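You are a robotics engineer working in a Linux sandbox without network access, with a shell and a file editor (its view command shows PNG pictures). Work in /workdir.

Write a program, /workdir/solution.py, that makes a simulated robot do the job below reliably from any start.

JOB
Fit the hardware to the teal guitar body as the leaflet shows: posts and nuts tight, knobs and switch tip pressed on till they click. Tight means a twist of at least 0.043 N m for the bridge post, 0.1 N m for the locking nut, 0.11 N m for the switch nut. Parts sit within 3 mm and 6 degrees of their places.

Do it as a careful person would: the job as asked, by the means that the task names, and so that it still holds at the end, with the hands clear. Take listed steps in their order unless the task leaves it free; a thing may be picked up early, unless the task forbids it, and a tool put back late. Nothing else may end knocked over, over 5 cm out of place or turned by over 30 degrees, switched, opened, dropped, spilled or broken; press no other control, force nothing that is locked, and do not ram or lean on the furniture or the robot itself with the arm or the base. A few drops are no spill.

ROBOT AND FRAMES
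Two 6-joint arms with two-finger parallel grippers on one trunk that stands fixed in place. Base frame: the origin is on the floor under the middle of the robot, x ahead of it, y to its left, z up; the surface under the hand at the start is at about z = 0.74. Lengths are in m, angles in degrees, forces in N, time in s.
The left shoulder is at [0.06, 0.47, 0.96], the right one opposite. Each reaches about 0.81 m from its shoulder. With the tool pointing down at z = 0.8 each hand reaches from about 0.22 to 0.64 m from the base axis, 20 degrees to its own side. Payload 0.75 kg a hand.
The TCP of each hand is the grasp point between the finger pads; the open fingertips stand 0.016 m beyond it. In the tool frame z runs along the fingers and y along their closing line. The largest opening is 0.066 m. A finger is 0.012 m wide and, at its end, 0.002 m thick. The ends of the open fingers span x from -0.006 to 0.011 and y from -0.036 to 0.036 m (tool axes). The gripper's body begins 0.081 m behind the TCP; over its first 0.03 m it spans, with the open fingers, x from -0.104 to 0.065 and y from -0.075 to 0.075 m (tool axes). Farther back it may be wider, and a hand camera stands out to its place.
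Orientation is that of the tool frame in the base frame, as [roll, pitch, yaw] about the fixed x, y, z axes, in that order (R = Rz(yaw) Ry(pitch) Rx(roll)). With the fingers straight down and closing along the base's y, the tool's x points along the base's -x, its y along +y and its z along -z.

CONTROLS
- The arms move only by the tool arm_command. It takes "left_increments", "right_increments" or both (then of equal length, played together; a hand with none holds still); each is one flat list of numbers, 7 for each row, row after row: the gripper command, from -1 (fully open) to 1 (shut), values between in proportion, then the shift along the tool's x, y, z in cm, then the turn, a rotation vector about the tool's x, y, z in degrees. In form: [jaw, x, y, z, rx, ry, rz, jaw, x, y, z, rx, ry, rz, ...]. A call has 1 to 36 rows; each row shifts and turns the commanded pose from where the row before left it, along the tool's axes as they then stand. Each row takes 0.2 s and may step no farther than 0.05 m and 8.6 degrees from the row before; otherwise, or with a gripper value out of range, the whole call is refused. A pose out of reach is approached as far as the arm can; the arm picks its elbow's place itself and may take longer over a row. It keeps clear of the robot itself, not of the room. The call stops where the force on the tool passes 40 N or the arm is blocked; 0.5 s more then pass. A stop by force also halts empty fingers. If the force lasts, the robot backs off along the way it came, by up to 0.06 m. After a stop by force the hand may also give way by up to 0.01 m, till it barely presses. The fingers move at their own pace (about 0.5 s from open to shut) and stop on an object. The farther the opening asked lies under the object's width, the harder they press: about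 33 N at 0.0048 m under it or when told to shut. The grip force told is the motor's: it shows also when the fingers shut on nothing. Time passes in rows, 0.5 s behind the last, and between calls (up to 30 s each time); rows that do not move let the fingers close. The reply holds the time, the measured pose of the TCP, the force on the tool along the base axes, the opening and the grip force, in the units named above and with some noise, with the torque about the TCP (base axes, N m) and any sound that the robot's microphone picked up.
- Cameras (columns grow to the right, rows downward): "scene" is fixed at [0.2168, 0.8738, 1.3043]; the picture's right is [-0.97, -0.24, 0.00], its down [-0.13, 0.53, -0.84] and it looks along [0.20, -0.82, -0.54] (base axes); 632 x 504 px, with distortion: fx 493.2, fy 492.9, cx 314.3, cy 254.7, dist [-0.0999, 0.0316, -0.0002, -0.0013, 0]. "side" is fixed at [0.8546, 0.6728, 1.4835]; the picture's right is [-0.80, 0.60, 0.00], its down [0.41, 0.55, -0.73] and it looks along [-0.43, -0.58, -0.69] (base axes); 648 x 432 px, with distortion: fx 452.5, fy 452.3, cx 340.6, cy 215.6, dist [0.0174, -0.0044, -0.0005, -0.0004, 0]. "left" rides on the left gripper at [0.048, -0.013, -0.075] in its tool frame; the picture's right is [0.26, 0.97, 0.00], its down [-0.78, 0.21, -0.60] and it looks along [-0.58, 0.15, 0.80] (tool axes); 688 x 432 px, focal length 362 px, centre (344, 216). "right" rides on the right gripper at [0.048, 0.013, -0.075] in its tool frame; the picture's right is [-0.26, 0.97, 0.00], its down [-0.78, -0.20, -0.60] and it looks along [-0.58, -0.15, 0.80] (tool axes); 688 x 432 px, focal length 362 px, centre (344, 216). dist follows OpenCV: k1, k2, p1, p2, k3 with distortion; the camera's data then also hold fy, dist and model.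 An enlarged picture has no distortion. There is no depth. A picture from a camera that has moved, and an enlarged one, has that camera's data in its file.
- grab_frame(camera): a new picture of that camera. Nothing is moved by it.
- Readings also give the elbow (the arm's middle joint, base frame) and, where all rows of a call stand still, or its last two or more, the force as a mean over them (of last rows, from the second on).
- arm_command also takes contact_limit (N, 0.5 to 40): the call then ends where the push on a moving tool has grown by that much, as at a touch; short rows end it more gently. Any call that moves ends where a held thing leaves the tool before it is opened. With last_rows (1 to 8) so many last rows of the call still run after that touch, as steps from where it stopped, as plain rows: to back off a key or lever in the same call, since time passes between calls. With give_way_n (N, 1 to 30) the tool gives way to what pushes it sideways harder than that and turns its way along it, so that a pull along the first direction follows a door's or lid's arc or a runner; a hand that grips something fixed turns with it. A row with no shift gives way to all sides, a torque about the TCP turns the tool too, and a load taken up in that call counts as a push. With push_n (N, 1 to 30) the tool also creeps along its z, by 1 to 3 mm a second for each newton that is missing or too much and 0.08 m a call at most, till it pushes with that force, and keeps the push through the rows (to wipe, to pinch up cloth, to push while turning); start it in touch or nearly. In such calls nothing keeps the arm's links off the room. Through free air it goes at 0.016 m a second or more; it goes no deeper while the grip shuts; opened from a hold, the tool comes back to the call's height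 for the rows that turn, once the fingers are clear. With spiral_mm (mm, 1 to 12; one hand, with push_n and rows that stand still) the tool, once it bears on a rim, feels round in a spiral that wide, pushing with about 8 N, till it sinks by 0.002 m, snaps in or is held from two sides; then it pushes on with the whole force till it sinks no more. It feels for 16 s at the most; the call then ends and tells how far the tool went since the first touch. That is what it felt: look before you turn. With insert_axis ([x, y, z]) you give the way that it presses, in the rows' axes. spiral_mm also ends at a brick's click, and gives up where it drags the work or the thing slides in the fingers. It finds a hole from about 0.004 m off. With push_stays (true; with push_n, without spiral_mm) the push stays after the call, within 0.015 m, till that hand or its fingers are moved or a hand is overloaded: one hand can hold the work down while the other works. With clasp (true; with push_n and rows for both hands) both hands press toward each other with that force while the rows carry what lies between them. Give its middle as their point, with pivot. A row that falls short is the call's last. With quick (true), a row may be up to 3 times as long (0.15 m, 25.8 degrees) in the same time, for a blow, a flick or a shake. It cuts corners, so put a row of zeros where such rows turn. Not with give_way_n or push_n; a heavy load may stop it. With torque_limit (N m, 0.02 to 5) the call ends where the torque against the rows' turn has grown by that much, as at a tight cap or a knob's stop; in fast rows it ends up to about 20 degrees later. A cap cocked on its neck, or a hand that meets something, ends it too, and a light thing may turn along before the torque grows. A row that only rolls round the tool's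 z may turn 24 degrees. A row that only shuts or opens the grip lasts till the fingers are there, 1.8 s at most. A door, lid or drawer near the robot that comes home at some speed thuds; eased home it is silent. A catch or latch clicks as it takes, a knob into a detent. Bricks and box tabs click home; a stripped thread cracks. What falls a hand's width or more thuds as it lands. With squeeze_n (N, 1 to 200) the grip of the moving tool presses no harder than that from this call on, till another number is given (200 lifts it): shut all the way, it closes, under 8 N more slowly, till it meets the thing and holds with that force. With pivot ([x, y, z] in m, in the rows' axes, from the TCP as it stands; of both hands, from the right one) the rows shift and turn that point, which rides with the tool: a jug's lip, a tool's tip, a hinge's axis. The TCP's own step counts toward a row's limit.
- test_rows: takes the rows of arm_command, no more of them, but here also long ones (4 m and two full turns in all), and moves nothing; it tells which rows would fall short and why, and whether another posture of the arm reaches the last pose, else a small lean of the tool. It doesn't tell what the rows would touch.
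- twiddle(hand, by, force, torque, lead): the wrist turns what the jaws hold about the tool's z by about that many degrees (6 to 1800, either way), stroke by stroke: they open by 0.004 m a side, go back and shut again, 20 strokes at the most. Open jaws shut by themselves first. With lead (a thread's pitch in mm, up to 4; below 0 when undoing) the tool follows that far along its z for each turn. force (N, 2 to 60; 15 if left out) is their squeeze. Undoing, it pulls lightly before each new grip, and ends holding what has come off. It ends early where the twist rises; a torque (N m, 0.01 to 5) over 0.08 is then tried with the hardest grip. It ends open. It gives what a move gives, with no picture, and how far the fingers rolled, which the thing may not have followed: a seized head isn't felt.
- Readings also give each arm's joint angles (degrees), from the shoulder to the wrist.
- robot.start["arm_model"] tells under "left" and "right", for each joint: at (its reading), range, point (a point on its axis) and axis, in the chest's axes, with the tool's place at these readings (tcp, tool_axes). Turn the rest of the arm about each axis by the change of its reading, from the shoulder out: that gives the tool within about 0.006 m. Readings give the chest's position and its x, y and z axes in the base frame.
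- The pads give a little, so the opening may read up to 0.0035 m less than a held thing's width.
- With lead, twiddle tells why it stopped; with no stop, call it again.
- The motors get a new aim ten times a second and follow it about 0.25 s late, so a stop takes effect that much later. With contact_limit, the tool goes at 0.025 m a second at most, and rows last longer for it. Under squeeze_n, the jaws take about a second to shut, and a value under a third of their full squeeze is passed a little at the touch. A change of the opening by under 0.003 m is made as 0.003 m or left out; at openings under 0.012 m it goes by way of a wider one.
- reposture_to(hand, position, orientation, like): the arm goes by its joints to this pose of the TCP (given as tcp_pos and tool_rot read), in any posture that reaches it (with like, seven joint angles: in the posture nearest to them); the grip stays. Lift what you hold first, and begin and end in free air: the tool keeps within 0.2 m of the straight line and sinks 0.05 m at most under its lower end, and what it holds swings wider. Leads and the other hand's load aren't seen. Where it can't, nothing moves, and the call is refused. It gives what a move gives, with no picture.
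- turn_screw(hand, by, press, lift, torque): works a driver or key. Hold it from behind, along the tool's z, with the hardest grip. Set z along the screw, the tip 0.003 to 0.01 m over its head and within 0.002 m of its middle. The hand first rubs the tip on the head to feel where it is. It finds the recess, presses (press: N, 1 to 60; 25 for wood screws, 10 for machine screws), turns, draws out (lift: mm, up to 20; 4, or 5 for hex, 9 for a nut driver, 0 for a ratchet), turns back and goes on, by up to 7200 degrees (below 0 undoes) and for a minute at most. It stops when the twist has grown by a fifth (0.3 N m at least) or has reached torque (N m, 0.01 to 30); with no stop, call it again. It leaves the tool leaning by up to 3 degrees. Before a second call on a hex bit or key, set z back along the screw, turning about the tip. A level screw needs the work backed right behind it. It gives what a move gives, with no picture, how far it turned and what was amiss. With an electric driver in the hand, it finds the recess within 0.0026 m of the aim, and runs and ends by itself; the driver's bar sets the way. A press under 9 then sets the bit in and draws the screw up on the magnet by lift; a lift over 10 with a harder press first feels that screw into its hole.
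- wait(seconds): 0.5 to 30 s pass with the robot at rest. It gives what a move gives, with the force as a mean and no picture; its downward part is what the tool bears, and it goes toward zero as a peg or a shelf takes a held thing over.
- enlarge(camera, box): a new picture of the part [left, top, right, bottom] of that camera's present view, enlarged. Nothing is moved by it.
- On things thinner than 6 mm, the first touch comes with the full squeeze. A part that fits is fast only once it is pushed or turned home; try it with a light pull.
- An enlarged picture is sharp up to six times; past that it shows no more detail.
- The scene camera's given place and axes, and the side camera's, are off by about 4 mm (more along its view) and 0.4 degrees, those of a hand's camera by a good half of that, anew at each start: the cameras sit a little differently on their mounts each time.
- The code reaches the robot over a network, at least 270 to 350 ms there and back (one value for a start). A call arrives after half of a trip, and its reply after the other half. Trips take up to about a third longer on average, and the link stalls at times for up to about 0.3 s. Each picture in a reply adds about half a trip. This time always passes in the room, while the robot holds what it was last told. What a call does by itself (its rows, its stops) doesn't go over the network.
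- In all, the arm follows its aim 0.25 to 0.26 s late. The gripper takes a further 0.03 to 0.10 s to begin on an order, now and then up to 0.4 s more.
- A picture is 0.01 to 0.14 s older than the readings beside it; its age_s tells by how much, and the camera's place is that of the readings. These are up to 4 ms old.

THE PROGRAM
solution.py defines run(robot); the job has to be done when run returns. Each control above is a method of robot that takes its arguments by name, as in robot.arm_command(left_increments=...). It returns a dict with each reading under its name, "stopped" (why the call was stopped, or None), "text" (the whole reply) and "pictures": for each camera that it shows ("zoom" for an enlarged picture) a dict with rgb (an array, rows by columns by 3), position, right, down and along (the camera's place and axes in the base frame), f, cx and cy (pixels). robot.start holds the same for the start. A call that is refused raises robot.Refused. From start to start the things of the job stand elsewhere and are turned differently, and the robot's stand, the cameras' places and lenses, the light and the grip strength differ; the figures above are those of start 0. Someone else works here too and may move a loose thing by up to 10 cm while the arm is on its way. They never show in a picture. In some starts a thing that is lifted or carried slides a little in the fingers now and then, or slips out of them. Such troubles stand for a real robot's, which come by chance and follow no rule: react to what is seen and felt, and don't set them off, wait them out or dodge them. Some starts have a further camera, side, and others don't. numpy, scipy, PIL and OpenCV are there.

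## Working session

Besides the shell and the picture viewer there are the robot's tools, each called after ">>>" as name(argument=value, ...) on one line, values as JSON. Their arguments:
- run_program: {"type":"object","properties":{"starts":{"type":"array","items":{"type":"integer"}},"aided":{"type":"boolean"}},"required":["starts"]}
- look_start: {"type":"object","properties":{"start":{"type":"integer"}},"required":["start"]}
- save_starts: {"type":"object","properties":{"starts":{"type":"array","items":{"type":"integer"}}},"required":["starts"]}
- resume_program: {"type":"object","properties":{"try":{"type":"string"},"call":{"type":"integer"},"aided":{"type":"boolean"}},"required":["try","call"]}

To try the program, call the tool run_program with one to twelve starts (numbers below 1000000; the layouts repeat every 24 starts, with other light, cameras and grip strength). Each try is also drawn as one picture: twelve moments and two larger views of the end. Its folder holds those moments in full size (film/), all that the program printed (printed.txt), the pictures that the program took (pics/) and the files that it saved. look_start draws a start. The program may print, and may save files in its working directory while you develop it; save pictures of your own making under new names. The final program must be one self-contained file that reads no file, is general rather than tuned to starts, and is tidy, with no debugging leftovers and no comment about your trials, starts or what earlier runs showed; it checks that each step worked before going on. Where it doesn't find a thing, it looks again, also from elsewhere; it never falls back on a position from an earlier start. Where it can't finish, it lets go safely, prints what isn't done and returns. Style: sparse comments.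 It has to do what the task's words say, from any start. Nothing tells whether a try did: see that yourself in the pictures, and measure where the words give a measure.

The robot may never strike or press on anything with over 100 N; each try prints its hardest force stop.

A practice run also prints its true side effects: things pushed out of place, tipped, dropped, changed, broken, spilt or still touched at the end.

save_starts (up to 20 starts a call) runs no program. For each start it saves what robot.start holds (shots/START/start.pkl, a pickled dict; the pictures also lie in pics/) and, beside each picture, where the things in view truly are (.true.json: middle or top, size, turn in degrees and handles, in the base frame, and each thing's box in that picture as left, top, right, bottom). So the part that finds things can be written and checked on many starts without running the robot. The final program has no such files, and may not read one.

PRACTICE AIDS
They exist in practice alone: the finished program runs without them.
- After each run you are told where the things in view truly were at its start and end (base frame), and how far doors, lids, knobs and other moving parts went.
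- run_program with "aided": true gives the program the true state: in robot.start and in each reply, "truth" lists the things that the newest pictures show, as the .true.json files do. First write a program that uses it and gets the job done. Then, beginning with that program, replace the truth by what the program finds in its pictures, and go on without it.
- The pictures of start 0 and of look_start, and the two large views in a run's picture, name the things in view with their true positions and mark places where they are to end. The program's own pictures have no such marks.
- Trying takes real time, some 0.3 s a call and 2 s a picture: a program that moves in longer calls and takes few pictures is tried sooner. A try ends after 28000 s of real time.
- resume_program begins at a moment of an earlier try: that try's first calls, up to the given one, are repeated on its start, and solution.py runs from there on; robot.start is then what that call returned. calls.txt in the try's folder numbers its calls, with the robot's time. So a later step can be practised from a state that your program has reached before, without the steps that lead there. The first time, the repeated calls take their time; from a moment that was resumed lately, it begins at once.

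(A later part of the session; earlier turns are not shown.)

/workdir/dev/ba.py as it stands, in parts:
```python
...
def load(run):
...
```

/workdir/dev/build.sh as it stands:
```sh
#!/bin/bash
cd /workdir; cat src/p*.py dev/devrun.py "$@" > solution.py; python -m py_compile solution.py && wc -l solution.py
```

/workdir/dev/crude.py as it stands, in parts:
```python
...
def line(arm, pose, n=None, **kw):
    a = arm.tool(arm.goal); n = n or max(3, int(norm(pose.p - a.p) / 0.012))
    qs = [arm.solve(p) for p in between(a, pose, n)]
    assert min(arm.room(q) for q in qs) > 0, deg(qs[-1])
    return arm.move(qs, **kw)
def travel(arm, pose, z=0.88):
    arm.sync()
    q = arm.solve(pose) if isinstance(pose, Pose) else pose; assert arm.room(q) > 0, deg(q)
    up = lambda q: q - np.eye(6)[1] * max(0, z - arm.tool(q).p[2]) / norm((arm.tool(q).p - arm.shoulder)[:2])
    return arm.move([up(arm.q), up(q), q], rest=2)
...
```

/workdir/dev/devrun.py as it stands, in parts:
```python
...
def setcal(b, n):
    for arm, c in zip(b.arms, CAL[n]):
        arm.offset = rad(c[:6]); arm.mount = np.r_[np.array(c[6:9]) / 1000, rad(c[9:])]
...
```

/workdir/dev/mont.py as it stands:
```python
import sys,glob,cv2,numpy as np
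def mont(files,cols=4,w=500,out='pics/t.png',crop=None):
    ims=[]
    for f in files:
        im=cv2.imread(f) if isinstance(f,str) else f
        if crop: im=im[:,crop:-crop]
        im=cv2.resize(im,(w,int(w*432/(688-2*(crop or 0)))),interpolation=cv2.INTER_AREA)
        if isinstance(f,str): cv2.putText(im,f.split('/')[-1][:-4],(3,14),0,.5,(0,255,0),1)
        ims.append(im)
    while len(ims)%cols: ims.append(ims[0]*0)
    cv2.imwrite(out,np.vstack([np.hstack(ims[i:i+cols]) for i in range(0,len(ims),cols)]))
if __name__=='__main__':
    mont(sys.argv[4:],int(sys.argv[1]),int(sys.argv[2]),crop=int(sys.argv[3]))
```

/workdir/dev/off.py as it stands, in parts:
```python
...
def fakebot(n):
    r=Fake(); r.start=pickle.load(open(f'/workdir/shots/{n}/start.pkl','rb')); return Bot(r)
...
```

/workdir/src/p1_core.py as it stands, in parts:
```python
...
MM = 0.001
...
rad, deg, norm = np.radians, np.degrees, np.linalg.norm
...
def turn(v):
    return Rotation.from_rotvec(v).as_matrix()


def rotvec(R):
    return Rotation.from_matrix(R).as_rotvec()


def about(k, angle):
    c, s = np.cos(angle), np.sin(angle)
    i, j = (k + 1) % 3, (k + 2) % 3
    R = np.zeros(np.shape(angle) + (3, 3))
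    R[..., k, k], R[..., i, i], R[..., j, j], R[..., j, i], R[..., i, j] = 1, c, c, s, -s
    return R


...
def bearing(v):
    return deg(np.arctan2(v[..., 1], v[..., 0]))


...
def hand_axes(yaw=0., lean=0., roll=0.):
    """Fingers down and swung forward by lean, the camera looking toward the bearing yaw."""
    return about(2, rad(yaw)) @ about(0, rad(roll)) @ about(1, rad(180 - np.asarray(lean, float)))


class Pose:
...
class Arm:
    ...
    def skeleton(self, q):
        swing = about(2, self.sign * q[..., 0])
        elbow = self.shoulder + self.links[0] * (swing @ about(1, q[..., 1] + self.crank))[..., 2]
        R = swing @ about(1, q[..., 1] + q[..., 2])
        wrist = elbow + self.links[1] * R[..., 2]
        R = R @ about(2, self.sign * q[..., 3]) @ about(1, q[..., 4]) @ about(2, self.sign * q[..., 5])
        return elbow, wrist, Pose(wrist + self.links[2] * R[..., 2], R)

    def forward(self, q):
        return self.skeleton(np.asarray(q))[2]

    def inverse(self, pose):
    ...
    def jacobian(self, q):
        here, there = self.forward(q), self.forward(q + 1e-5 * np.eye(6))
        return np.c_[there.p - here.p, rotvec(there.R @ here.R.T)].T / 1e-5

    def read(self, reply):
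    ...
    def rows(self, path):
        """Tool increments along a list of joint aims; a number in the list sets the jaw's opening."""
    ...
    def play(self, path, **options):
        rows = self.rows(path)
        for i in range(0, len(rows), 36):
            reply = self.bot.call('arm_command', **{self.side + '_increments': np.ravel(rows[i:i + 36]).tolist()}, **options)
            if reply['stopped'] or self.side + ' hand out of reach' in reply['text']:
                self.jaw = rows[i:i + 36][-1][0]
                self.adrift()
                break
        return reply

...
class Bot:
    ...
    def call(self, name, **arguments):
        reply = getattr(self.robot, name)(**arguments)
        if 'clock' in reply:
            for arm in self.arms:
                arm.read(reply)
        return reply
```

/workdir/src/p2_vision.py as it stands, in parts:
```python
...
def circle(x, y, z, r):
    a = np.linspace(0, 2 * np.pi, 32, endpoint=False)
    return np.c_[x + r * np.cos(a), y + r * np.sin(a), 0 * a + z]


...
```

View /workdir/pics/t.png

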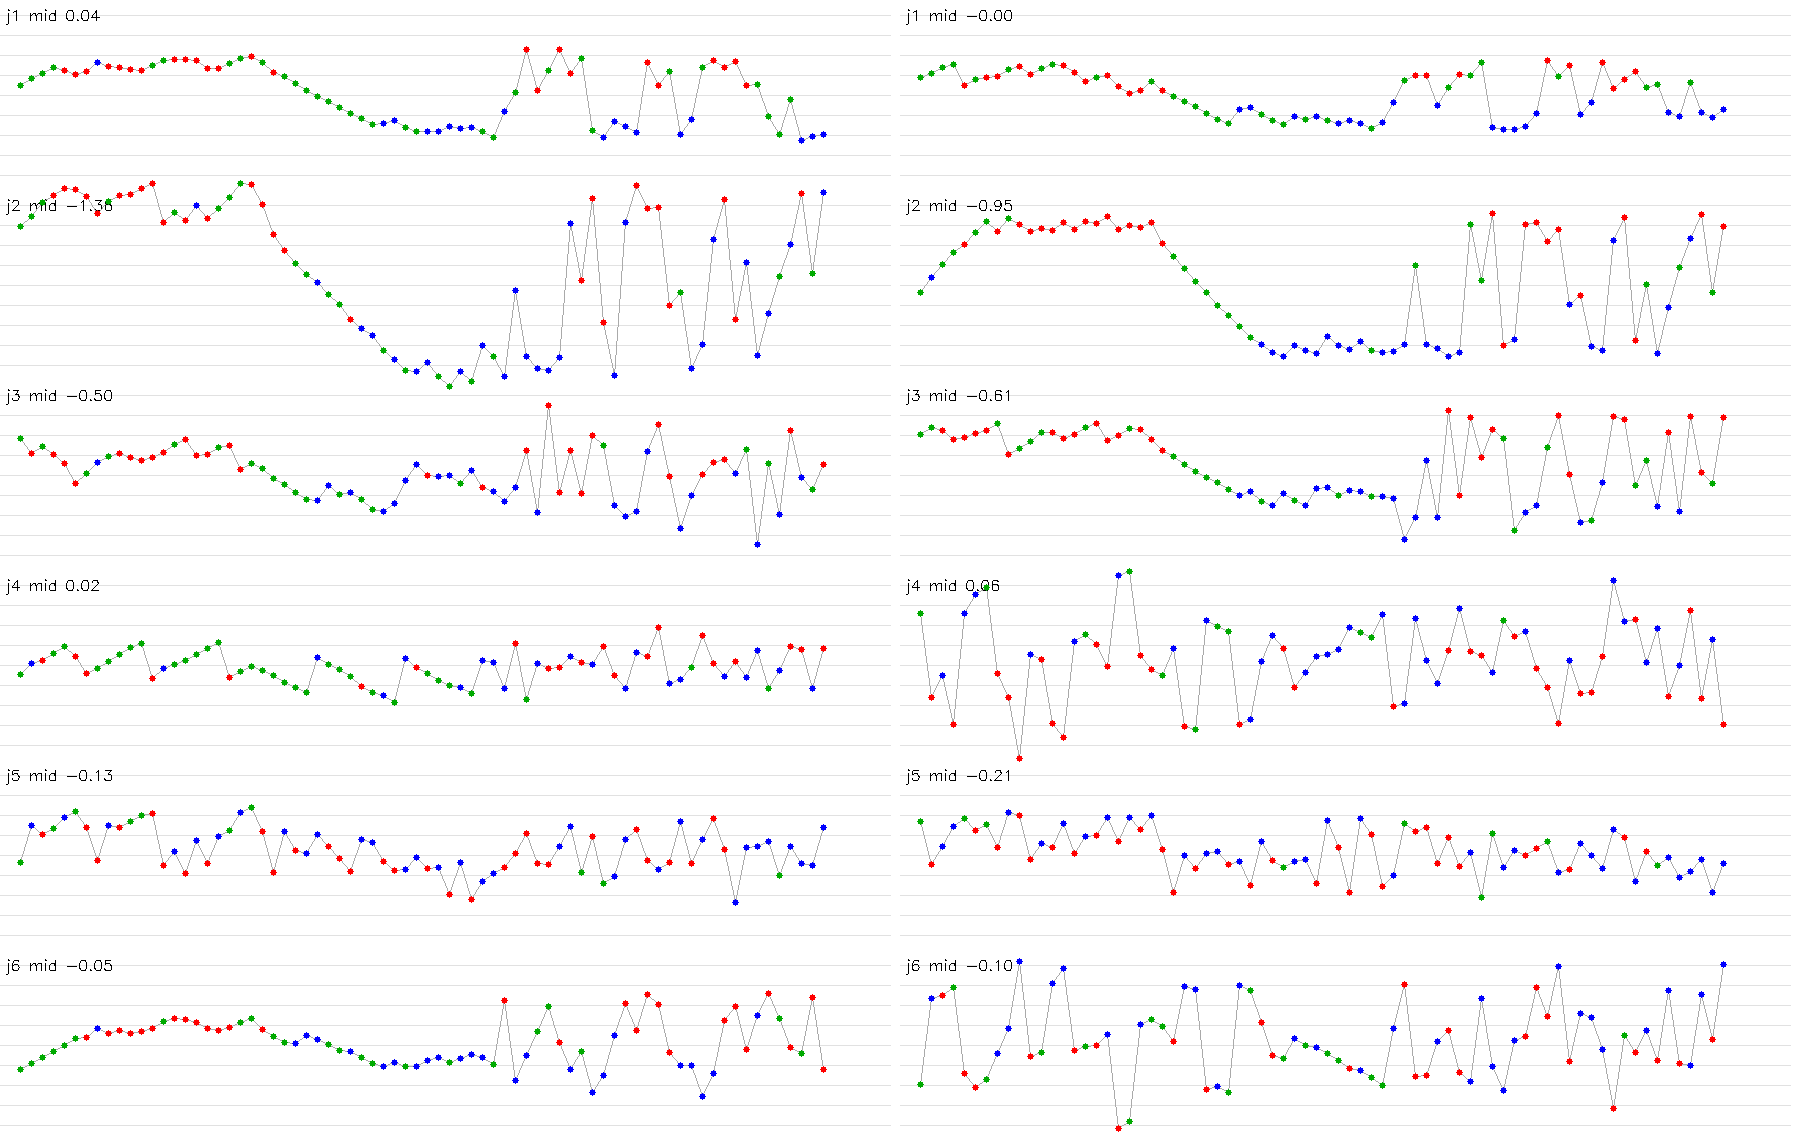

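```bash
cd /workdir; cat > /tmp/b.py <<'E'
import pickle,numpy as np
np.set_printoptions(precision=2,suppress=True,linewidth=200)
L=[l for l in pickle.load(open('runs/019_start4/log.pkl','rb')) if l['name']=='reposture_to'][2:]
print('idle right'); 
for l in L[:8]: print(l['r']['right_joint angles'], l['r']['chest position'])
print('idle left')
for l in L[74:80]: print(l['r']['left_joint angles'])
print('moving right')
for l in L[74:96]: print(np.degrees(l['aims'][1]),l['r']['right_joint angles'],l['r']['clock'],l['r']['right_torque'],l['r']['right_contact_force'])
E
python /tmp/b.py
```

```text
idle right
[22.1, 14.9, 0.0, 109.6, 26.7, 23.7, -37.8] [-0.0001, -0.0, 0.96]
[22.1, 14.9, 0.0, 109.6, 26.7, 23.7, -37.8] [-0.0001, -0.0, 0.96]
[22.1, 14.9, 0.0, 109.7, 26.7, 23.7, -37.8] [-0.0001, -0.0, 0.96]
[22.1, 14.8, 0.0, 109.7, 26.7, 23.7, -37.8] [-0.0001, -0.0, 0.96]
[22.1, 14.8, 0.0, 109.7, 26.8, 23.7, -37.8] [-0.0001, -0.0, 0.96]
[22.1, 14.8, 0.0, 109.7, 26.8, 23.6, -37.8] [-0.0001, -0.0, 0.96]
[22.1, 14.8, 0.0, 109.8, 26.8, 23.6, -37.8] [-0.0001, -0.0, 0.96]
[22.1, 14.8, 0.0, 109.8, 26.8, 23.6, -37.8] [-0.0001, -0.0, 0.96]
idle left
[44.9, 40.4, 0.0, 58.3, -3.7, 81.9, -4.3]
[44.9, 40.4, 0.0, 58.3, -3.7, 81.9, -4.3]
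[44.9, 40.4, 0.0, 58.3, -3.7, 81.9, -4.3]
[44.9, 40.4, 0.0, 58.4, -3.7, 81.8, -4.3]
[44.8, 40.4, 0.0, 58.4, -3.7, 81.8, -4.3]
[44.8, 40.4, 0.0, 58.4, -3.7, 81.8, -4.3]
moving right
[ 22.2   13.26 109.83  27.38  23.42 -38.49] [22.0, 14.3, 0.0, 110.0, 26.8, 23.3, -38.0] 86.2 [-0.01, 0.1, 0.01] [2.7, 0.3, 0.3]
[ 22.26  13.38 109.91  27.44  23.48 -38.43] [22.0, 14.3, 0.0, 110.1, 27.7, 23.8, -38.8] 87.2 [0.01, -0.05, -0.02] [1.8, 1.2, 0.1]
[ 22.32  13.5  109.99  27.5   23.54 -38.37] [22.0, 14.3, 0.0, 110.2, 27.5, 23.7, -38.8] 88.3 [0.01, 0.1, 0.04] [1.8, 0.8, -0.2]
[ 22.38  13.62 110.07  27.56  23.6  -38.31] [22.1, 14.3, 0.0, 110.3, 28.1, 23.5, -38.8] 89.3 [-0.01, -0.02, -0.04] [1.4, 1.1, 1.3]
[ 22.44  13.74 110.15  27.62  23.66 -38.25] [22.3, 14.3, 0.0, 110.4, 27.0, 23.5, -37.9] 90.4 [0.02, 0.05, 0.05] [2.0, -0.3, 1.0]
[ 22.5   13.86 110.23  27.68  23.72 -38.19] [22.4, 14.3, 0.0, 110.4, 26.9, 23.7, -37.7] 91.4 [-0.01, -0.02, 0.01] [0.9, -0.5, 0.2]
[ 22.56  13.98 110.31  27.74  23.78 -38.13] [22.4, 14.3, 0.0, 110.5, 26.9, 23.7, -37.7] 92.4 [-0.03, -0.09, 0.03] [0.0, -0.1, 1.4]
[ 22.62  14.1  110.39  27.8   23.84 -38.07] [22.4, 14.5, 0.0, 110.5, 27.8, 24.0, -37.9] 93.4 [0.01, -0.01, -0.08] [0.3, 0.9, 0.8]
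[ 22.68  14.22 110.47  27.86  23.9  -38.01] [22.4, 14.5, 0.0, 110.9, 28.1, 23.7, -38.1] 94.5 [0.02, 0.02, 0.02] [0.8, -0.3, 2.1]
[ 22.74  14.34 110.55  27.92  23.96 -37.95] [22.5, 14.7, 0.0, 110.9, 28.8, 23.8, -38.7] 95.5 [0.02, -0.06, -0.04] [-0.8, 0.8, 0.9]
[ 22.8   14.46 110.63  27.98  24.02 -37.89] [22.6, 14.9, 0.0, 110.9, 27.8, 24.3, -37.7] 96.5 [0.02, -0.06, 0.02] [-1.2, -0.3, 1.7]
[ 22.86  14.58 110.71  28.04  24.08 -37.83] [22.6, 15.0, 0.0, 110.9, 27.9, 24.2, -37.7] 97.6 [-0.02, 0.07, 0.05] [1.5, -0.7, 1.6]
[ 22.92  14.7  110.79  28.1   24.14 -37.77] [22.6, 15.1, 0.0, 111.0, 28.6, 24.3, -38.3] 98.6 [-0.03, -0.07, -0.02] [-0.2, 0.5, 1.5]
[ 22.98  14.82 110.87  28.16  24.2  -37.71] [22.7, 15.1, 0.0, 111.1, 28.8, 24.1, -38.4] 99.6 [-0.01, 0.09, 0.01] [1.3, 1.7, 1.8]
[ 23.04  14.94 110.95  28.22  24.26 -37.65] [22.8, 15.3, 0.0, 111.2, 27.9, 24.5, -37.5] 100.7 [0.0, -0.03, -0.02] [-0.5, -0.3, 1.5]
[ 23.1   15.06 111.03  28.28  24.32 -37.59] [23.0, 15.4, 0.0, 111.2, 27.9, 24.4, -37.5] 101.7 [-0.05, 0.02, 0.04] [0.2, -0.9, 1.3]
[ 23.16  15.18 111.11  28.34  24.38 -37.53] [23.0, 15.5, 0.0, 111.2, 28.1, 24.4, -37.4] 102.7 [0.02, 0.01, 0.03] [0.3, 0.2, 0.8]
[ 23.22  15.3  111.19  28.4   24.44 -37.47] [23.0, 15.5, 0.0, 111.5, 28.3, 24.3, -37.5] 103.8 [-0.04, 0.07, -0.01] [-0.3, 0.1, 1.0]
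[ 23.28  15.42 111.27  28.46  24.5  -37.41] [23.2, 15.8, 0.0, 111.5, 27.5, 24.6, -36.5] 104.8 [-0.04, -0.03, 0.0] [-1.2, -0.7, 0.2]
[ 23.34  15.54 111.35  28.52  24.56 -37.35] [23.3, 15.9, 0.0, 111.5, 27.5, 24.4, -36.5] 105.8 [-0.05, 0.03, 0.06] [0.5, 0.6, 2.0]
[ 23.4   15.66 111.43  28.58  24.62 -37.29] [23.3, 16.0, 0.0, 111.6, 28.4, 24.6, -37.4] 106.8 [-0.01, -0.05, 0.01] [1.8, 0.6, 1.2]
[ 23.46  15.78 111.51  28.64  24.68 -37.23] [23.3, 16.1, 0.0, 111.8, 28.6, 24.5, -37.4] 107.8 [0.01, 0.0, 0.0] [-0.5, 0.1, 1.4]
```

```bash
cd /workdir; cat > dev/x1.py <<'E'
def both(bot, shift, rot=(0, 0, 0), n=1):
    kw = {}
    for arm in bot.arms:
        c = arm.forward(arm.aim); F = about(2, rad(bearing(c.p - arm.shoulder)))
        q = arm.inverse(Pose(c.p + F @ shift * MM, turn(F @ rad(rot)) @ c.R))
        kw[arm.side + '_increments'] = np.ravel(arm.rows(list(np.linspace(arm.aim, q, n + 1)[1:]))).tolist()
    bot.call('arm_command', **kw)
def main(robot):
    bot = Bot(robot); L, R = bot.arms
    setcal(bot, 4)
    travel(L, Pose((.45, .1, .9), hand_axes(-50))); travel(R, Pose((.55, -.1, .9), hand_axes(40, 35)))
    for d, n in (((0, 0, -1), 25), ((.7, 0, 0), 20), ((-.7, 0, 0), 20), ((0, .5, 0), 20), ((0, -.5, 0), 20), ((0, 0, 0), 5), ((0, 0, -.02), 10)):
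        for i in range(n): both(bot, d)
E
dev/build.sh dev/crude.py dev/x1.py
cat > /tmp/a.py <<'E'
exec(open('/workdir/dev/off.py').read())
b=fakebot(4)
L=[l for l in pickle.load(open(sys.argv[1]+'/log.pkl','rb')) if l['name']=='arm_command'][2:]
im=np.full((6*190,1800,3),255,np.uint8)
for a in (0,1):
  arm=b.arms[a]; E=[]
  for l in L:
    t,c=arm.forward(l['qs'][a]),arm.forward(l['aims'][a]); F=about(2,rad(bearing(t.p-arm.shoulder))); E.append(np.r_[(t.p-c.p)@F/MM,deg(rotvec(t.R@c.R.T))@F])
  E=np.array(E)
  for j in range(6):
    y0=j*190+95; c=(E[:,j].max()+E[:,j].min())/2; k=(20,20,10,100,100,100)[j]
    for t in np.arange(-80,81,20): cv2.line(im,(a*900,int(y0-t)),(a*900+890,int(y0-t)),(225,225,225))
    cv2.putText(im,'%s mid %.2f grid %.1f'%('rad tan z rrad rtan rz'.split()[j],c,20/k),(a*900+5,y0-75),0,.5,(0,0,0))
    pts=np.c_[a*900+20+np.arange(len(L))*860/len(L),y0-k*(E[:,j]-c)].astype(np.int32); cv2.polylines(im,[pts],False,(170,170,170))
    for p in pts: cv2.circle(im,tuple(map(int,p)),3,(0,0,255),-1)
cv2.imwrite('pics/t.png',im)
E
```

```text
839 solution.py
```

>>> run_program(starts=[4])

```text
start 4: the program ran to its end; ended at 132 s after 124 calls; force stops 0; side effects: none; picture: runs/020_start4/film.png
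truly, at the start (base frame, m): covered pickup middle [0.298, -0.294, 0.753], turned -83.0 degrees; pickup ring middle [0.328, -0.524, 0.744], turned -75.0 degrees; brass spacer middle [0.253, 0.182, 0.744], turned 52.0 degrees; covered pickup middle [0.417, -0.303, 0.753], turned -85.0 degrees; pickup ring middle [0.322, -0.392, 0.744], turned 153.0 degrees; brass spacer middle [0.264, 0.365, 0.744], turned -129.0 degrees; bridge middle [0.517, -0.491, 0.746], turned 122.0 degrees; tailpiece middle [0.421, -0.532, 0.747], turned -164.0 degrees; switch washer middle [0.435, 0.264, 0.759], turned -90.0 degrees; finger guard middle [0.55, -0.348, 0.755], turned -99.0 degrees; bridge post middle [0.356, 0.214, 0.748], turned 178.0 degrees; locking nut middle [0.499, 0.22, 0.746], turned 21.0 degrees; bridge post middle [0.566, 0.214, 0.748], turned 179.0 degrees; locking nut middle [0.512, 0.379, 0.756], turned 26.0 degrees; control knob middle [0.689, 0.341, 0.747], turned -45.0 degrees; control knob middle [0.339, 0.299, 0.757], turned 77.0 degrees
truly, at the end (base frame, m): covered pickup middle [0.298, -0.294, 0.753], turned -83.0 degrees; pickup ring middle [0.328, -0.524, 0.744], turned -75.0 degrees; brass spacer middle [0.253, 0.182, 0.744], turned 52.0 degrees; covered pickup middle [0.417, -0.303, 0.753], turned -85.0 degrees; pickup ring middle [0.322, -0.392, 0.744], turned 153.0 degrees; brass spacer middle [0.264, 0.365, 0.744], turned -129.0 degrees; bridge middle [0.517, -0.491, 0.746], turned 122.0 degrees; tailpiece middle [0.421, -0.532, 0.747], turned -164.0 degrees; switch washer middle [0.435, 0.264, 0.759], turned -90.0 degrees; finger guard middle [0.55, -0.348, 0.755], turned -99.0 degrees; bridge post middle [0.356, 0.214, 0.748], turned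 178.0 degrees; locking nut middle [0.499, 0.22, 0.746], turned 21.0 degrees; bridge post middle [0.566, 0.214, 0.748], turned 179.0 degrees; locking nut middle [0.512, 0.379, 0.756], turned 26.0 degrees; control knob middle [0.689, 0.341, 0.747], turned -45.0 degrees; control knob middle [0.339, 0.299, 0.757], turned 77.0 degrees
```

```bash
cd /workdir; head -c 1500 runs/020_start4/out.txt; python /tmp/a.py runs/020_start4
```

```text
(no output)
```

View /workdir/pics/t.png

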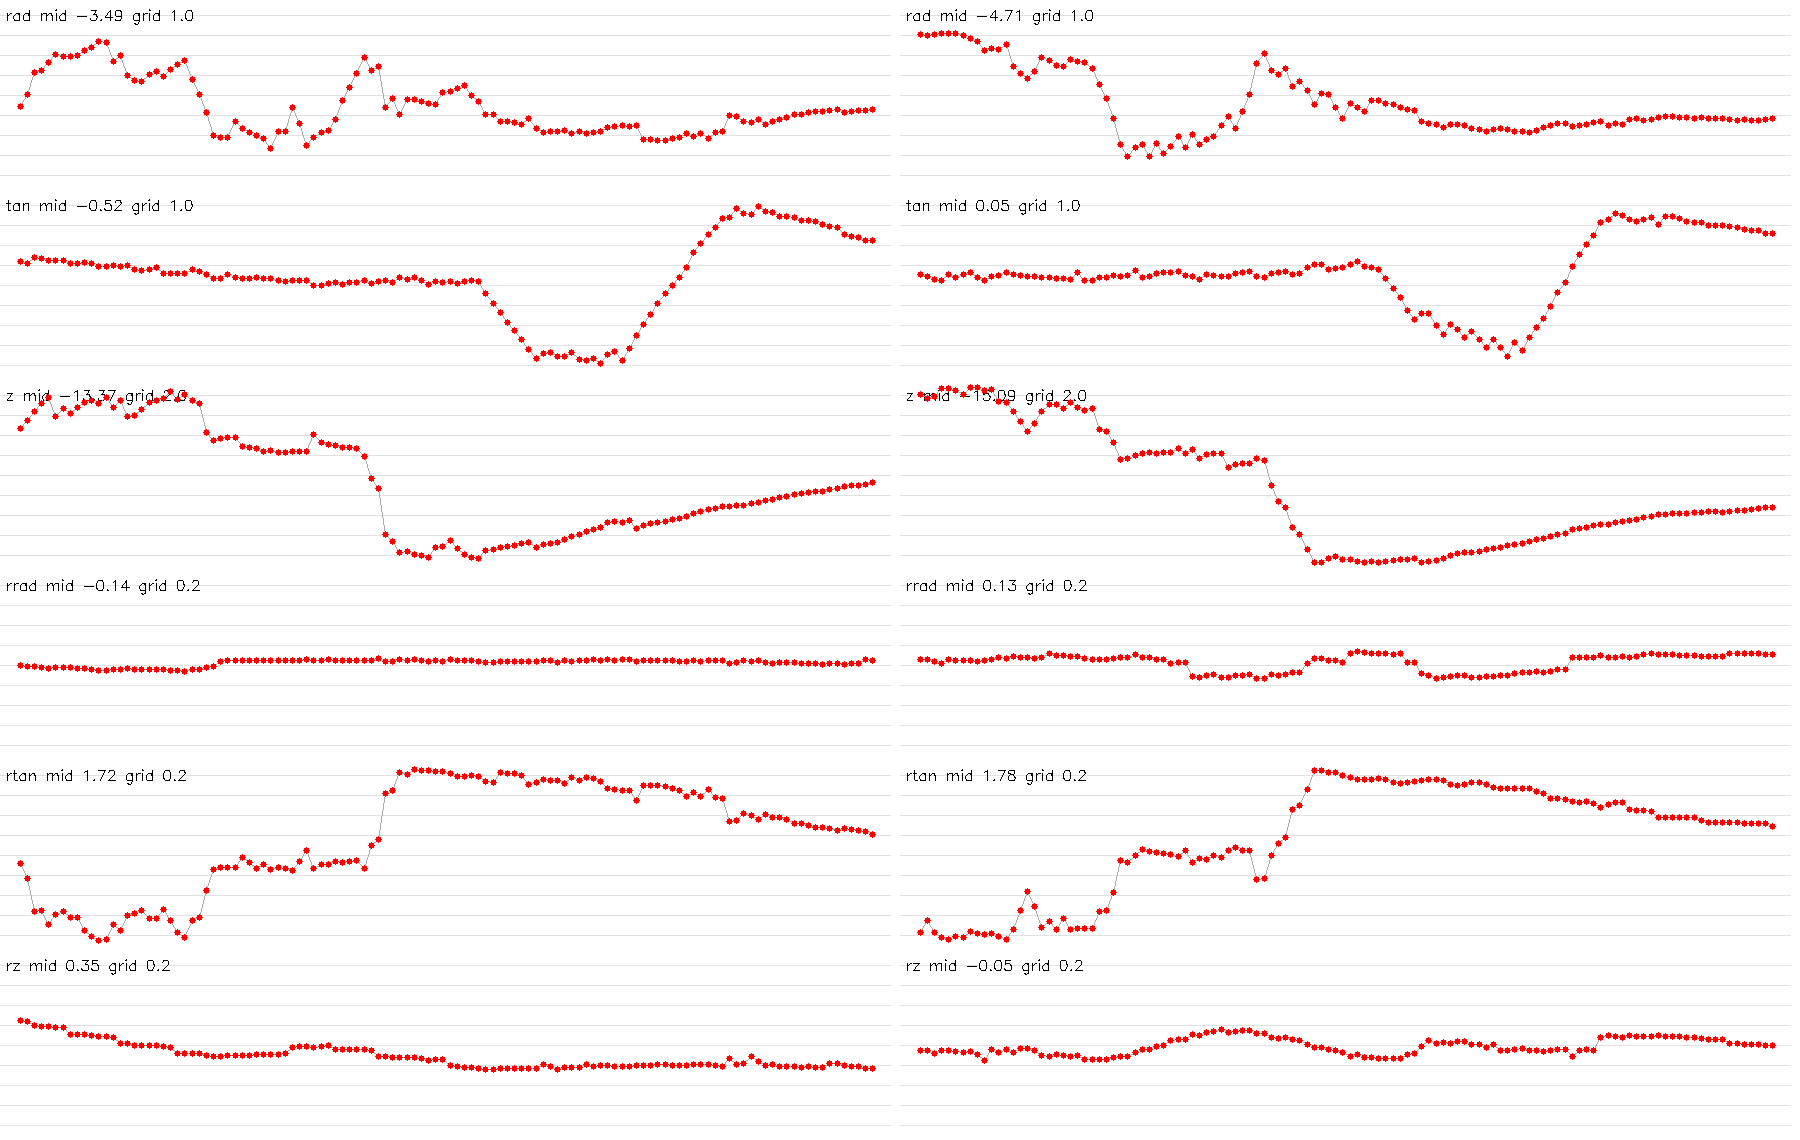

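```bash
cd /workdir; cat > /tmp/b.py <<'E'
exec(open('/workdir/dev/off.py').read())
b=fakebot(4)
LL=[l for l in pickle.load(open('runs/019_start4/log.pkl','rb')) if l['name']=='reposture_to'][2:]
for a in (0,1):
  arm=b.arms[a]; L=[l for l in LL if l['kw']['hand']==arm.side][:30]
  R0=arm.forward(L[0]['aims'][a]).R
  for l in L:
    q=np.r_[l['aims'][a][:3],l['qs'][a][3:]]; c=arm.forward(l['aims'][a]); t=arm.forward(q)
    print('cmd',deg(rotvec(c.R@R0.T)),'got',deg(rotvec(t.R@R0.T)),'err',deg(rotvec(t.R@c.R.T)),'quat',np.round(Rotation.from_matrix(t.R).as_quat()*1000,1),'eul',np.array(l['kw']['orientation']))
E
python /tmp/b.py
```

```text
cmd [0. 0. 0.] got [0.08 0.19 0.31] err [0.08 0.19 0.31] quat [416.4 908.7  28.    7.9] eul [176.61  -0.33 130.46]
cmd [0.14 0.22 0.01] got [0.03 0.08 0.23] err [-0.11 -0.14  0.22] quat [417.  908.4  28.1   9. ] eul [176.69  -0.58 130.47]
cmd [0.28 0.45 0.02] got [0.26 0.35 0.19] err [-0.01 -0.1   0.16] quat [417.5 908.2  28.9   6. ] eul [176.77  -0.83 130.49]
cmd [0.42 0.67 0.04] got [0.41 0.48 0.13] err [-0.01 -0.19  0.09] quat [418.  908.   29.6   4.5] eul [176.85  -1.08 130.5 ]
cmd [0.56 0.89 0.05] got [0.52 0.58 0.06] err [-0.03 -0.32  0.01] quat [418.6 907.7  30.1   3.3] eul [176.93  -1.33 130.51]
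cmd [0.7  1.12 0.06] got [0.56 0.83 0.01] err [-0.14 -0.29 -0.05] quat [419.  907.5  29.4   1.2] eul [177.01  -1.58 130.52]
cmd [0.84 1.34 0.07] got [0.68 1.28 0.04] err [-0.15 -0.05 -0.03] quat [418.8 907.6  28.8  -2.9] eul [177.08  -1.84 130.53]
cmd [0.98 1.56 0.09] got [ 1.1   1.71 -0.02] err [ 0.12  0.15 -0.1 ] quat [419.4 907.2  30.5  -7.8] eul [177.16  -2.09 130.54]
cmd [1.12 1.78 0.1 ] got [1.04 1.63 0.01] err [-0.08 -0.15 -0.09] quat [419.2 907.4  30.4  -7. ] eul [177.24  -2.34 130.55]
cmd [1.26 2.   0.11] got [ 1.24  1.82 -0.01] err [-0.02 -0.18 -0.12] quat [419.4 907.2  31.3  -9.2] eul [177.31  -2.59 130.56]
cmd [1.4  2.22 0.13] got [1.39 1.95 0.02] err [-0.01 -0.27 -0.11] quat [419.2 907.3  32.  -10.8] eul [177.39  -2.84 130.57]
cmd [1.55 2.44 0.14] got [ 1.52  2.1  -0.  ] err [-0.03 -0.34 -0.14] quat [419.4 907.1  32.4 -12.5] eul [177.46  -3.1  130.58]
cmd [1.69 2.66 0.15] got [1.41 2.56 0.04] err [-0.29 -0.11 -0.11] quat [419.2 907.3  29.9 -15.6] eul [177.54  -3.35 130.59]
cmd [1.84 2.88 0.17] got [ 2.    3.07 -0.01] err [ 0.16  0.19 -0.17] quat [419.6 906.9  32.7 -21.9] eul [177.61  -3.6  130.59]
cmd [1.98 3.1  0.18] got [ 2.07  3.17 -0.04] err [ 0.08  0.07 -0.22] quat [419.9 906.7  32.8 -22.9] eul [177.68  -3.85 130.6 ]
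cmd [2.13 3.32 0.19] got [ 2.4   3.51 -0.01] err [ 0.26  0.19 -0.21] quat [419.7 906.6  34.2 -26.8] eul [177.75  -4.11 130.61]
cmd [2.27 3.54 0.21] got [2.35 3.46 0.01] err [ 0.07 -0.08 -0.2 ] quat [419.5 906.7  34.  -26.2] eul [177.83  -4.36 130.62]
cmd [2.42 3.76 0.22] got [2.7  3.79 0.08] err [ 0.28  0.03 -0.15] quat [419.  906.8  35.6 -30.1] eul [177.9   -4.61 130.63]
cmd [2.56 3.98 0.24] got [2.69 3.77 0.1 ] err [ 0.13 -0.2  -0.15] quat [418.9 906.8  35.6 -30. ] eul [177.97  -4.87 130.64]
cmd [2.71 4.2  0.25] got [2.55 4.2  0.13] err [-0.16  0.   -0.11] quat [418.6 907.   33.  -32.8] eul [178.04  -5.12 130.65]
cmd [2.86 4.41 0.27] got [2.61 4.25 0.08] err [-0.25 -0.16 -0.18] quat [419.1 906.7  33.2 -33.5] eul [178.11  -5.37 130.65]
cmd [3.01 4.63 0.28] got [2.76 4.41 0.05] err [-0.25 -0.22 -0.23] quat [419.4 906.5  33.8 -35.2] eul [178.17  -5.63 130.66]
cmd [2.86 4.41 0.27] got [2.76 4.38 0.16] err [-0.1  -0.04 -0.1 ] quat [418.5 906.9  33.9 -35. ] eul [178.11  -5.37 130.65]
cmd [2.71 4.2  0.25] got [2.87 4.47 0.24] err [ 0.16  0.28 -0.01] quat [417.8 907.2  34.4 -36.2] eul [178.04  -5.12 130.65]
cmd [2.56 3.98 0.24] got [2.38 4.02 0.28] err [-0.18  0.04  0.05] quat [417.5 907.6  32.2 -30.8] eul [177.97  -4.87 130.64]
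cmd [2.42 3.76 0.22] got [2.34 3.97 0.3 ] err [-0.08  0.21  0.08] quat [417.3 907.7  32.1 -30.3] eul [177.9   -4.61 130.63]
cmd [2.27 3.54 0.21] got [2.17 3.8  0.21] err [-0.1   0.26  0.01] quat [418.  907.5  31.4 -28.3] eul [177.83  -4.36 130.62]
cmd [2.13 3.32 0.19] got [2.14 3.21 0.17] err [ 0.01 -0.11 -0.03] quat [418.3 907.4  33.3 -23.5] eul [177.75  -4.11 130.61]
cmd [1.98 3.1  0.18] got [2.03 3.12 0.23] err [0.05 0.02 0.04] quat [417.8 907.7  32.8 -22.4] eul [177.68  -3.85 130.6 ]
cmd [1.84 2.88 0.17] got [1.93 3.01 0.28] err [0.09 0.13 0.12] quat [417.3 908.   32.3 -21.2] eul [177.61  -3.6  130.59]
cmd [0. 0. 0.] got [-0.2  -0.1  -0.13] err [-0.2  -0.1  -0.13] quat [-313.5  894.6  109.3  299.1] eul [ 179.15   37.18 -141.6 ]
cmd [-0.01  0.28  0.  ] got [0.   0.51 0.27] err [0.01 0.23 0.27] quat [-315.5  894.9  113.6  294.5] eul [ 178.94   36.95 -141.73]
cmd [-0.02  0.56  0.  ] got [-0.18  0.54  0.35] err [-0.16 -0.03  0.34] quat [-316.6  894.9  112.4  293.7] eul [ 178.73   36.72 -141.85]
cmd [-0.02  0.85  0.01] got [0.18 0.76 0.06] err [ 0.21 -0.08  0.05] quat [-313.2  895.9  115.1  293.2] eul [ 178.52   36.5  -141.97]
cmd [-0.03  1.13  0.01] got [-0.29  0.95 -0.04] err [-0.26 -0.18 -0.04] quat [-313.4  897.1  111.7  290.5] eul [ 178.31   36.27 -142.1 ]
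cmd [-0.04  1.41  0.01] got [-0.39  1.34 -0.  ] err [-0.35 -0.08 -0.01] quat [-313.6  898.1  112.1  287.2] eul [ 178.11   36.04 -142.22]
cmd [-0.05  1.69  0.01] got [-0.49  1.51  0.09] err [-0.44 -0.18  0.08] quat [-314.4  898.4  112.   285.5] eul [ 177.9    35.81 -142.33]
cmd [-0.06  1.98  0.01] got [ 0.03  2.18 -0.1 ] err [ 0.09  0.21 -0.11] quat [-310.9  900.1  117.4  281.8] eul [ 177.7    35.58 -142.45]
cmd [-0.07  2.26  0.01] got [ 0.12  2.12 -0.16] err [ 0.19 -0.14 -0.18] quat [-310.2  900.   117.8  282.6] eul [ 177.5    35.35 -142.57]
cmd [-0.09  2.54  0.01] got [0.28 2.36 0.05] err [ 0.36 -0.18  0.03] quat [-311.2  899.9  120.2  280.9] eul [ 177.31   35.12 -142.68]
cmd [-0.1   2.82  0.01] got [-0.16  3.08  0.03] err [-0.06  0.26  0.02] quat [-311.4  902.1  118.7  274.1] eul [ 177.11   34.89 -142.79]
cmd [-0.11  3.1   0.01] got [-0.13  3.22 -0.03] err [-0.02  0.12 -0.04] quat [-310.8  902.6  119.1  273.1] eul [ 176.91   34.66 -142.91]
cmd [-0.12  3.38  0.01] got [0.04 3.47 0.18] err [0.17 0.09 0.17] quat [-311.7  902.4  121.7  271.4] eul [ 176.72   34.42 -143.02]
cmd [-0.14  3.66  0.01] got [0.09 3.53 0.13] err [ 0.24 -0.14  0.12] quat [-311.1  902.6  122.1  271.2] eul [ 176.53   34.19 -143.13]
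cmd [-0.15  3.95  0.  ] got [-0.33  4.09  0.12] err [-0.18  0.14  0.12] quat [-311.6  904.4  120.3  265.6] eul [ 176.34   33.96 -143.23]
cmd [-0.17  4.23  0.  ] got [-0.4   4.18  0.13] err [-0.23 -0.05  0.14] quat [-311.7  904.6  120.   264.7] eul [ 176.15   33.72 -143.34]
cmd [-0.18  4.51 -0.  ] got [-0.34  4.48  0.07] err [-0.15 -0.03  0.07] quat [-310.7  905.5  121.2  262.5] eul [ 175.96   33.49 -143.45]
cmd [-0.2   4.79 -0.  ] got [-0.22  4.62 -0.03] err [-0.02 -0.17 -0.03] quat [-309.5  905.9  122.2  261.9] eul [ 175.78   33.25 -143.55]
cmd [-0.21  5.07 -0.01] got [-0.55  5.2  -0.2 ] err [-0.34  0.12 -0.18] quat [-308.4  908.   120.8  256.6] eul [ 175.6    33.02 -143.65]
cmd [-0.23  5.35 -0.01] got [-0.6   5.22 -0.21] err [-0.38 -0.14 -0.19] quat [-308.4  908.1  120.4  256.3] eul [ 175.41   32.78 -143.76]
cmd [-0.25  5.63 -0.01] got [-0.4   5.5   0.14] err [-0.15 -0.13  0.17] quat [-310.4  907.6  123.6  254.2] eul [ 175.23   32.54 -143.86]
cmd [-0.26  5.91 -0.02] got [-0.32  5.68  0.05] err [-0.05 -0.24  0.07] quat [-309.2  908.2  124.5  253.1] eul [ 175.05   32.31 -143.96]
cmd [-0.25  5.63 -0.01] got [-0.26  5.75  0.09] err [-0.01  0.12  0.1 ] quat [-309.3  908.2  125.3  252.7] eul [ 175.23   32.54 -143.86]
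cmd [-0.23  5.35 -0.01] got [-0.43  5.85  0.29] err [-0.19  0.5   0.3 ] quat [-311.2  908.   124.7  251.2] eul [ 175.41   32.78 -143.76]
cmd [-0.21  5.07 -0.01] got [-0.02  5.26  0.16] err [0.2  0.19 0.16] quat [-309.8  906.7  126.   257.2] eul [ 175.6    33.02 -143.65]
cmd [-0.2   4.79 -0.  ] got [0.02 5.12 0.18] err [0.23 0.33 0.17] quat [-309.9  906.3  126.   258.4] eul [ 175.78   33.25 -143.55]
cmd [-0.18  4.51 -0.  ] got [-0.35  4.73 -0.09] err [-0.17  0.22 -0.08] quat [-309.3  906.5  121.3  260.6] eul [ 175.96   33.49 -143.45]
cmd [-0.17  4.23  0.  ] got [-0.3   4.45 -0.09] err [-0.14  0.22 -0.09] quat [-309.4  905.8  120.9  263. ] eul [ 176.15   33.72 -143.34]
cmd [-0.15  3.95  0.  ] got [-0.24  4.33 -0.12] err [-0.09  0.38 -0.12] quat [-309.2  905.5  121.1  264.2] eul [ 176.34   33.96 -143.23]
cmd [-0.14  3.66  0.01] got [0.03 3.9  0.22] err [0.17 0.24 0.21] quat [-311.6  903.3  122.9  268. ] eul [ 176.53   34.19 -143.13]
```

```bash
cd /workdir
cat > /tmp/b.py <<'E'
exec(open('/workdir/dev/off.py').read())
b=fakebot(4)
T=[];G=[];Rr=[]
for run in ('018_start4','019_start4','020_start4','016_start4'):
  for l in pickle.load(open('runs/%s/log.pkl'%run,'rb'))[4:(38 if run[:3]=='016' else None)]:
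    if 'clock' not in l['r']: continue
    for a,arm in enumerate(b.arms):
        J=arm.jacobian(l['qs'][a]); W=np.r_[l['r'][arm.side+'_contact_force'],l['r'][arm.side+'_torque']]
        T.append(-J.T@W); G.append(deg(l['aims'][a]-l['qs'][a])); Rr.append(norm((arm.skeleton(l['qs'][a])[1]-arm.shoulder)[:2]))
T,G,Rr=map(np.array,(T,G,Rr))
im=np.full((800,1500,3),255,np.uint8)
for j in range(6):
    A=np.c_[G[:,j],np.ones(len(G)),Rr]; x=np.linalg.lstsq(A,T[:,j],rcond=None)[0]; print(j+1,x,np.std(A@x-T[:,j]),np.std(T[:,j]))
    o=np.array([(j%3)*500+250,(j//3)*400+200]); sx=200/abs(G[:,j]).max(); sy=180/abs(T[:,j]).max()
    cv2.line(im,(o[0]-240,o[1]),(o[0]+240,o[1]),(200,)*3);cv2.line(im,(o[0],o[1]-190),(o[0],o[1]+190),(200,)*3)
    cv2.putText(im,'j%d lag %.2f tau %.2f'%(j+1,abs(G[:,j]).max(),abs(T[:,j]).max()),(o[0]-240,o[1]-180),0,.5,(0,0,0))
    for g,t,r in zip(G[:,j],T[:,j],Rr): cv2.circle(im,(int(o[0]+g*sx),int(o[1]-t*sy)),1,(0,0,255) if r>.45 else (255,0,0))
cv2.imwrite('pics/t.png',im)
E
python /tmp/b.py
```

```text
1 [ 0.42 -0.18  0.38] 0.28111456376242994 0.2976879950213788
2 [0.6  0.08 1.12] 0.5366914110038686 0.6484410130879017
3 [ 1.06  0.75 -0.28] 0.6812263662452029 0.8152308274171897
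4 [ 0.05 -0.09  0.16] 0.09886207965775763 0.09994579386519048
5 [-0.1   0.18 -0.29] 0.5105235139383184 0.5117707716559173
6 [ 0.05  0.   -0.  ] 0.034839093901714156 0.038232261359376296
```

View /workdir/pics/t.png

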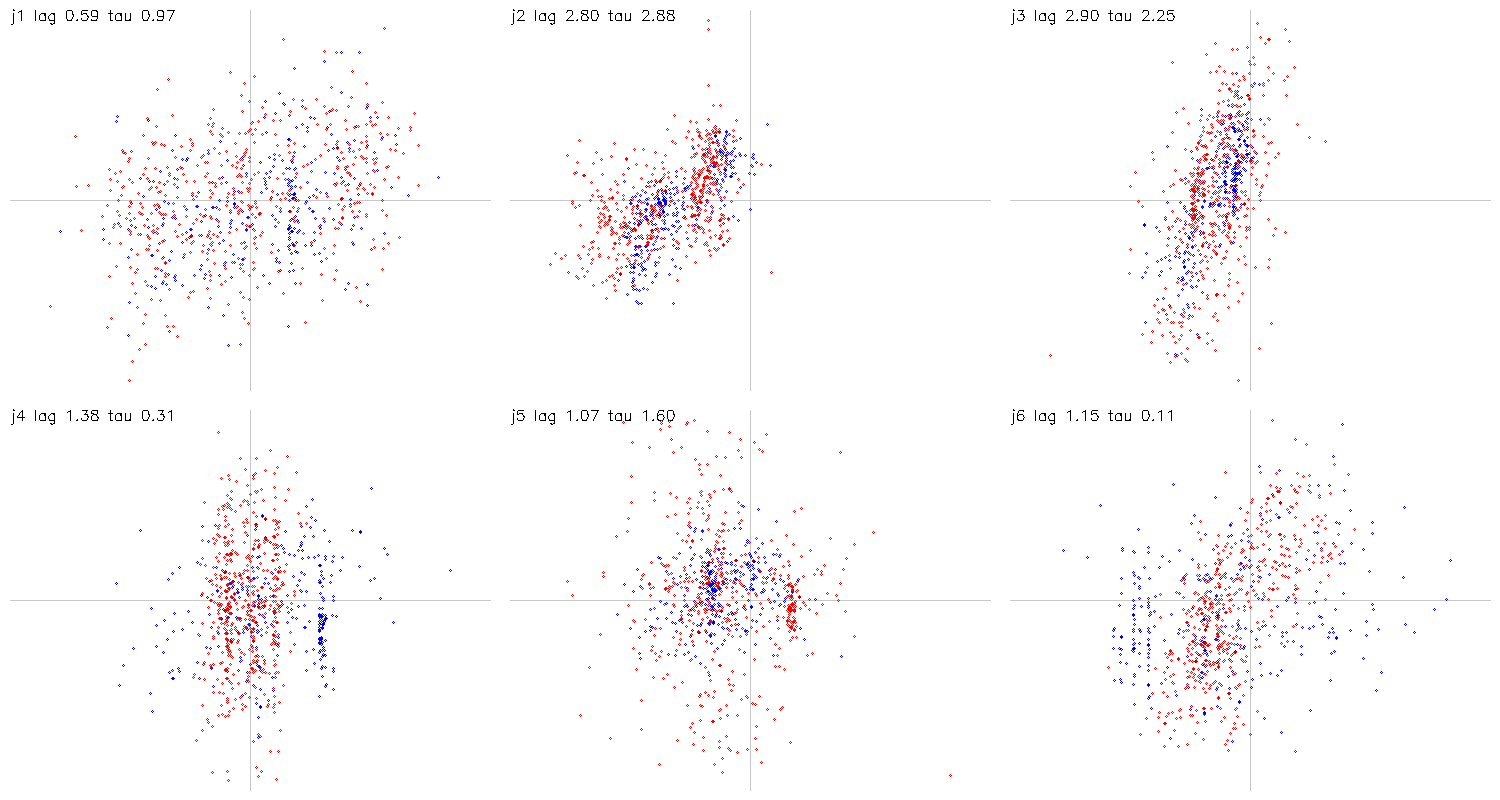

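```bash
cd /workdir; python dev/mont.py 4 500 0 runs/014_start18/s02*.jpg runs/014_start18/s03*.jpg
```

```text
(no output)
```

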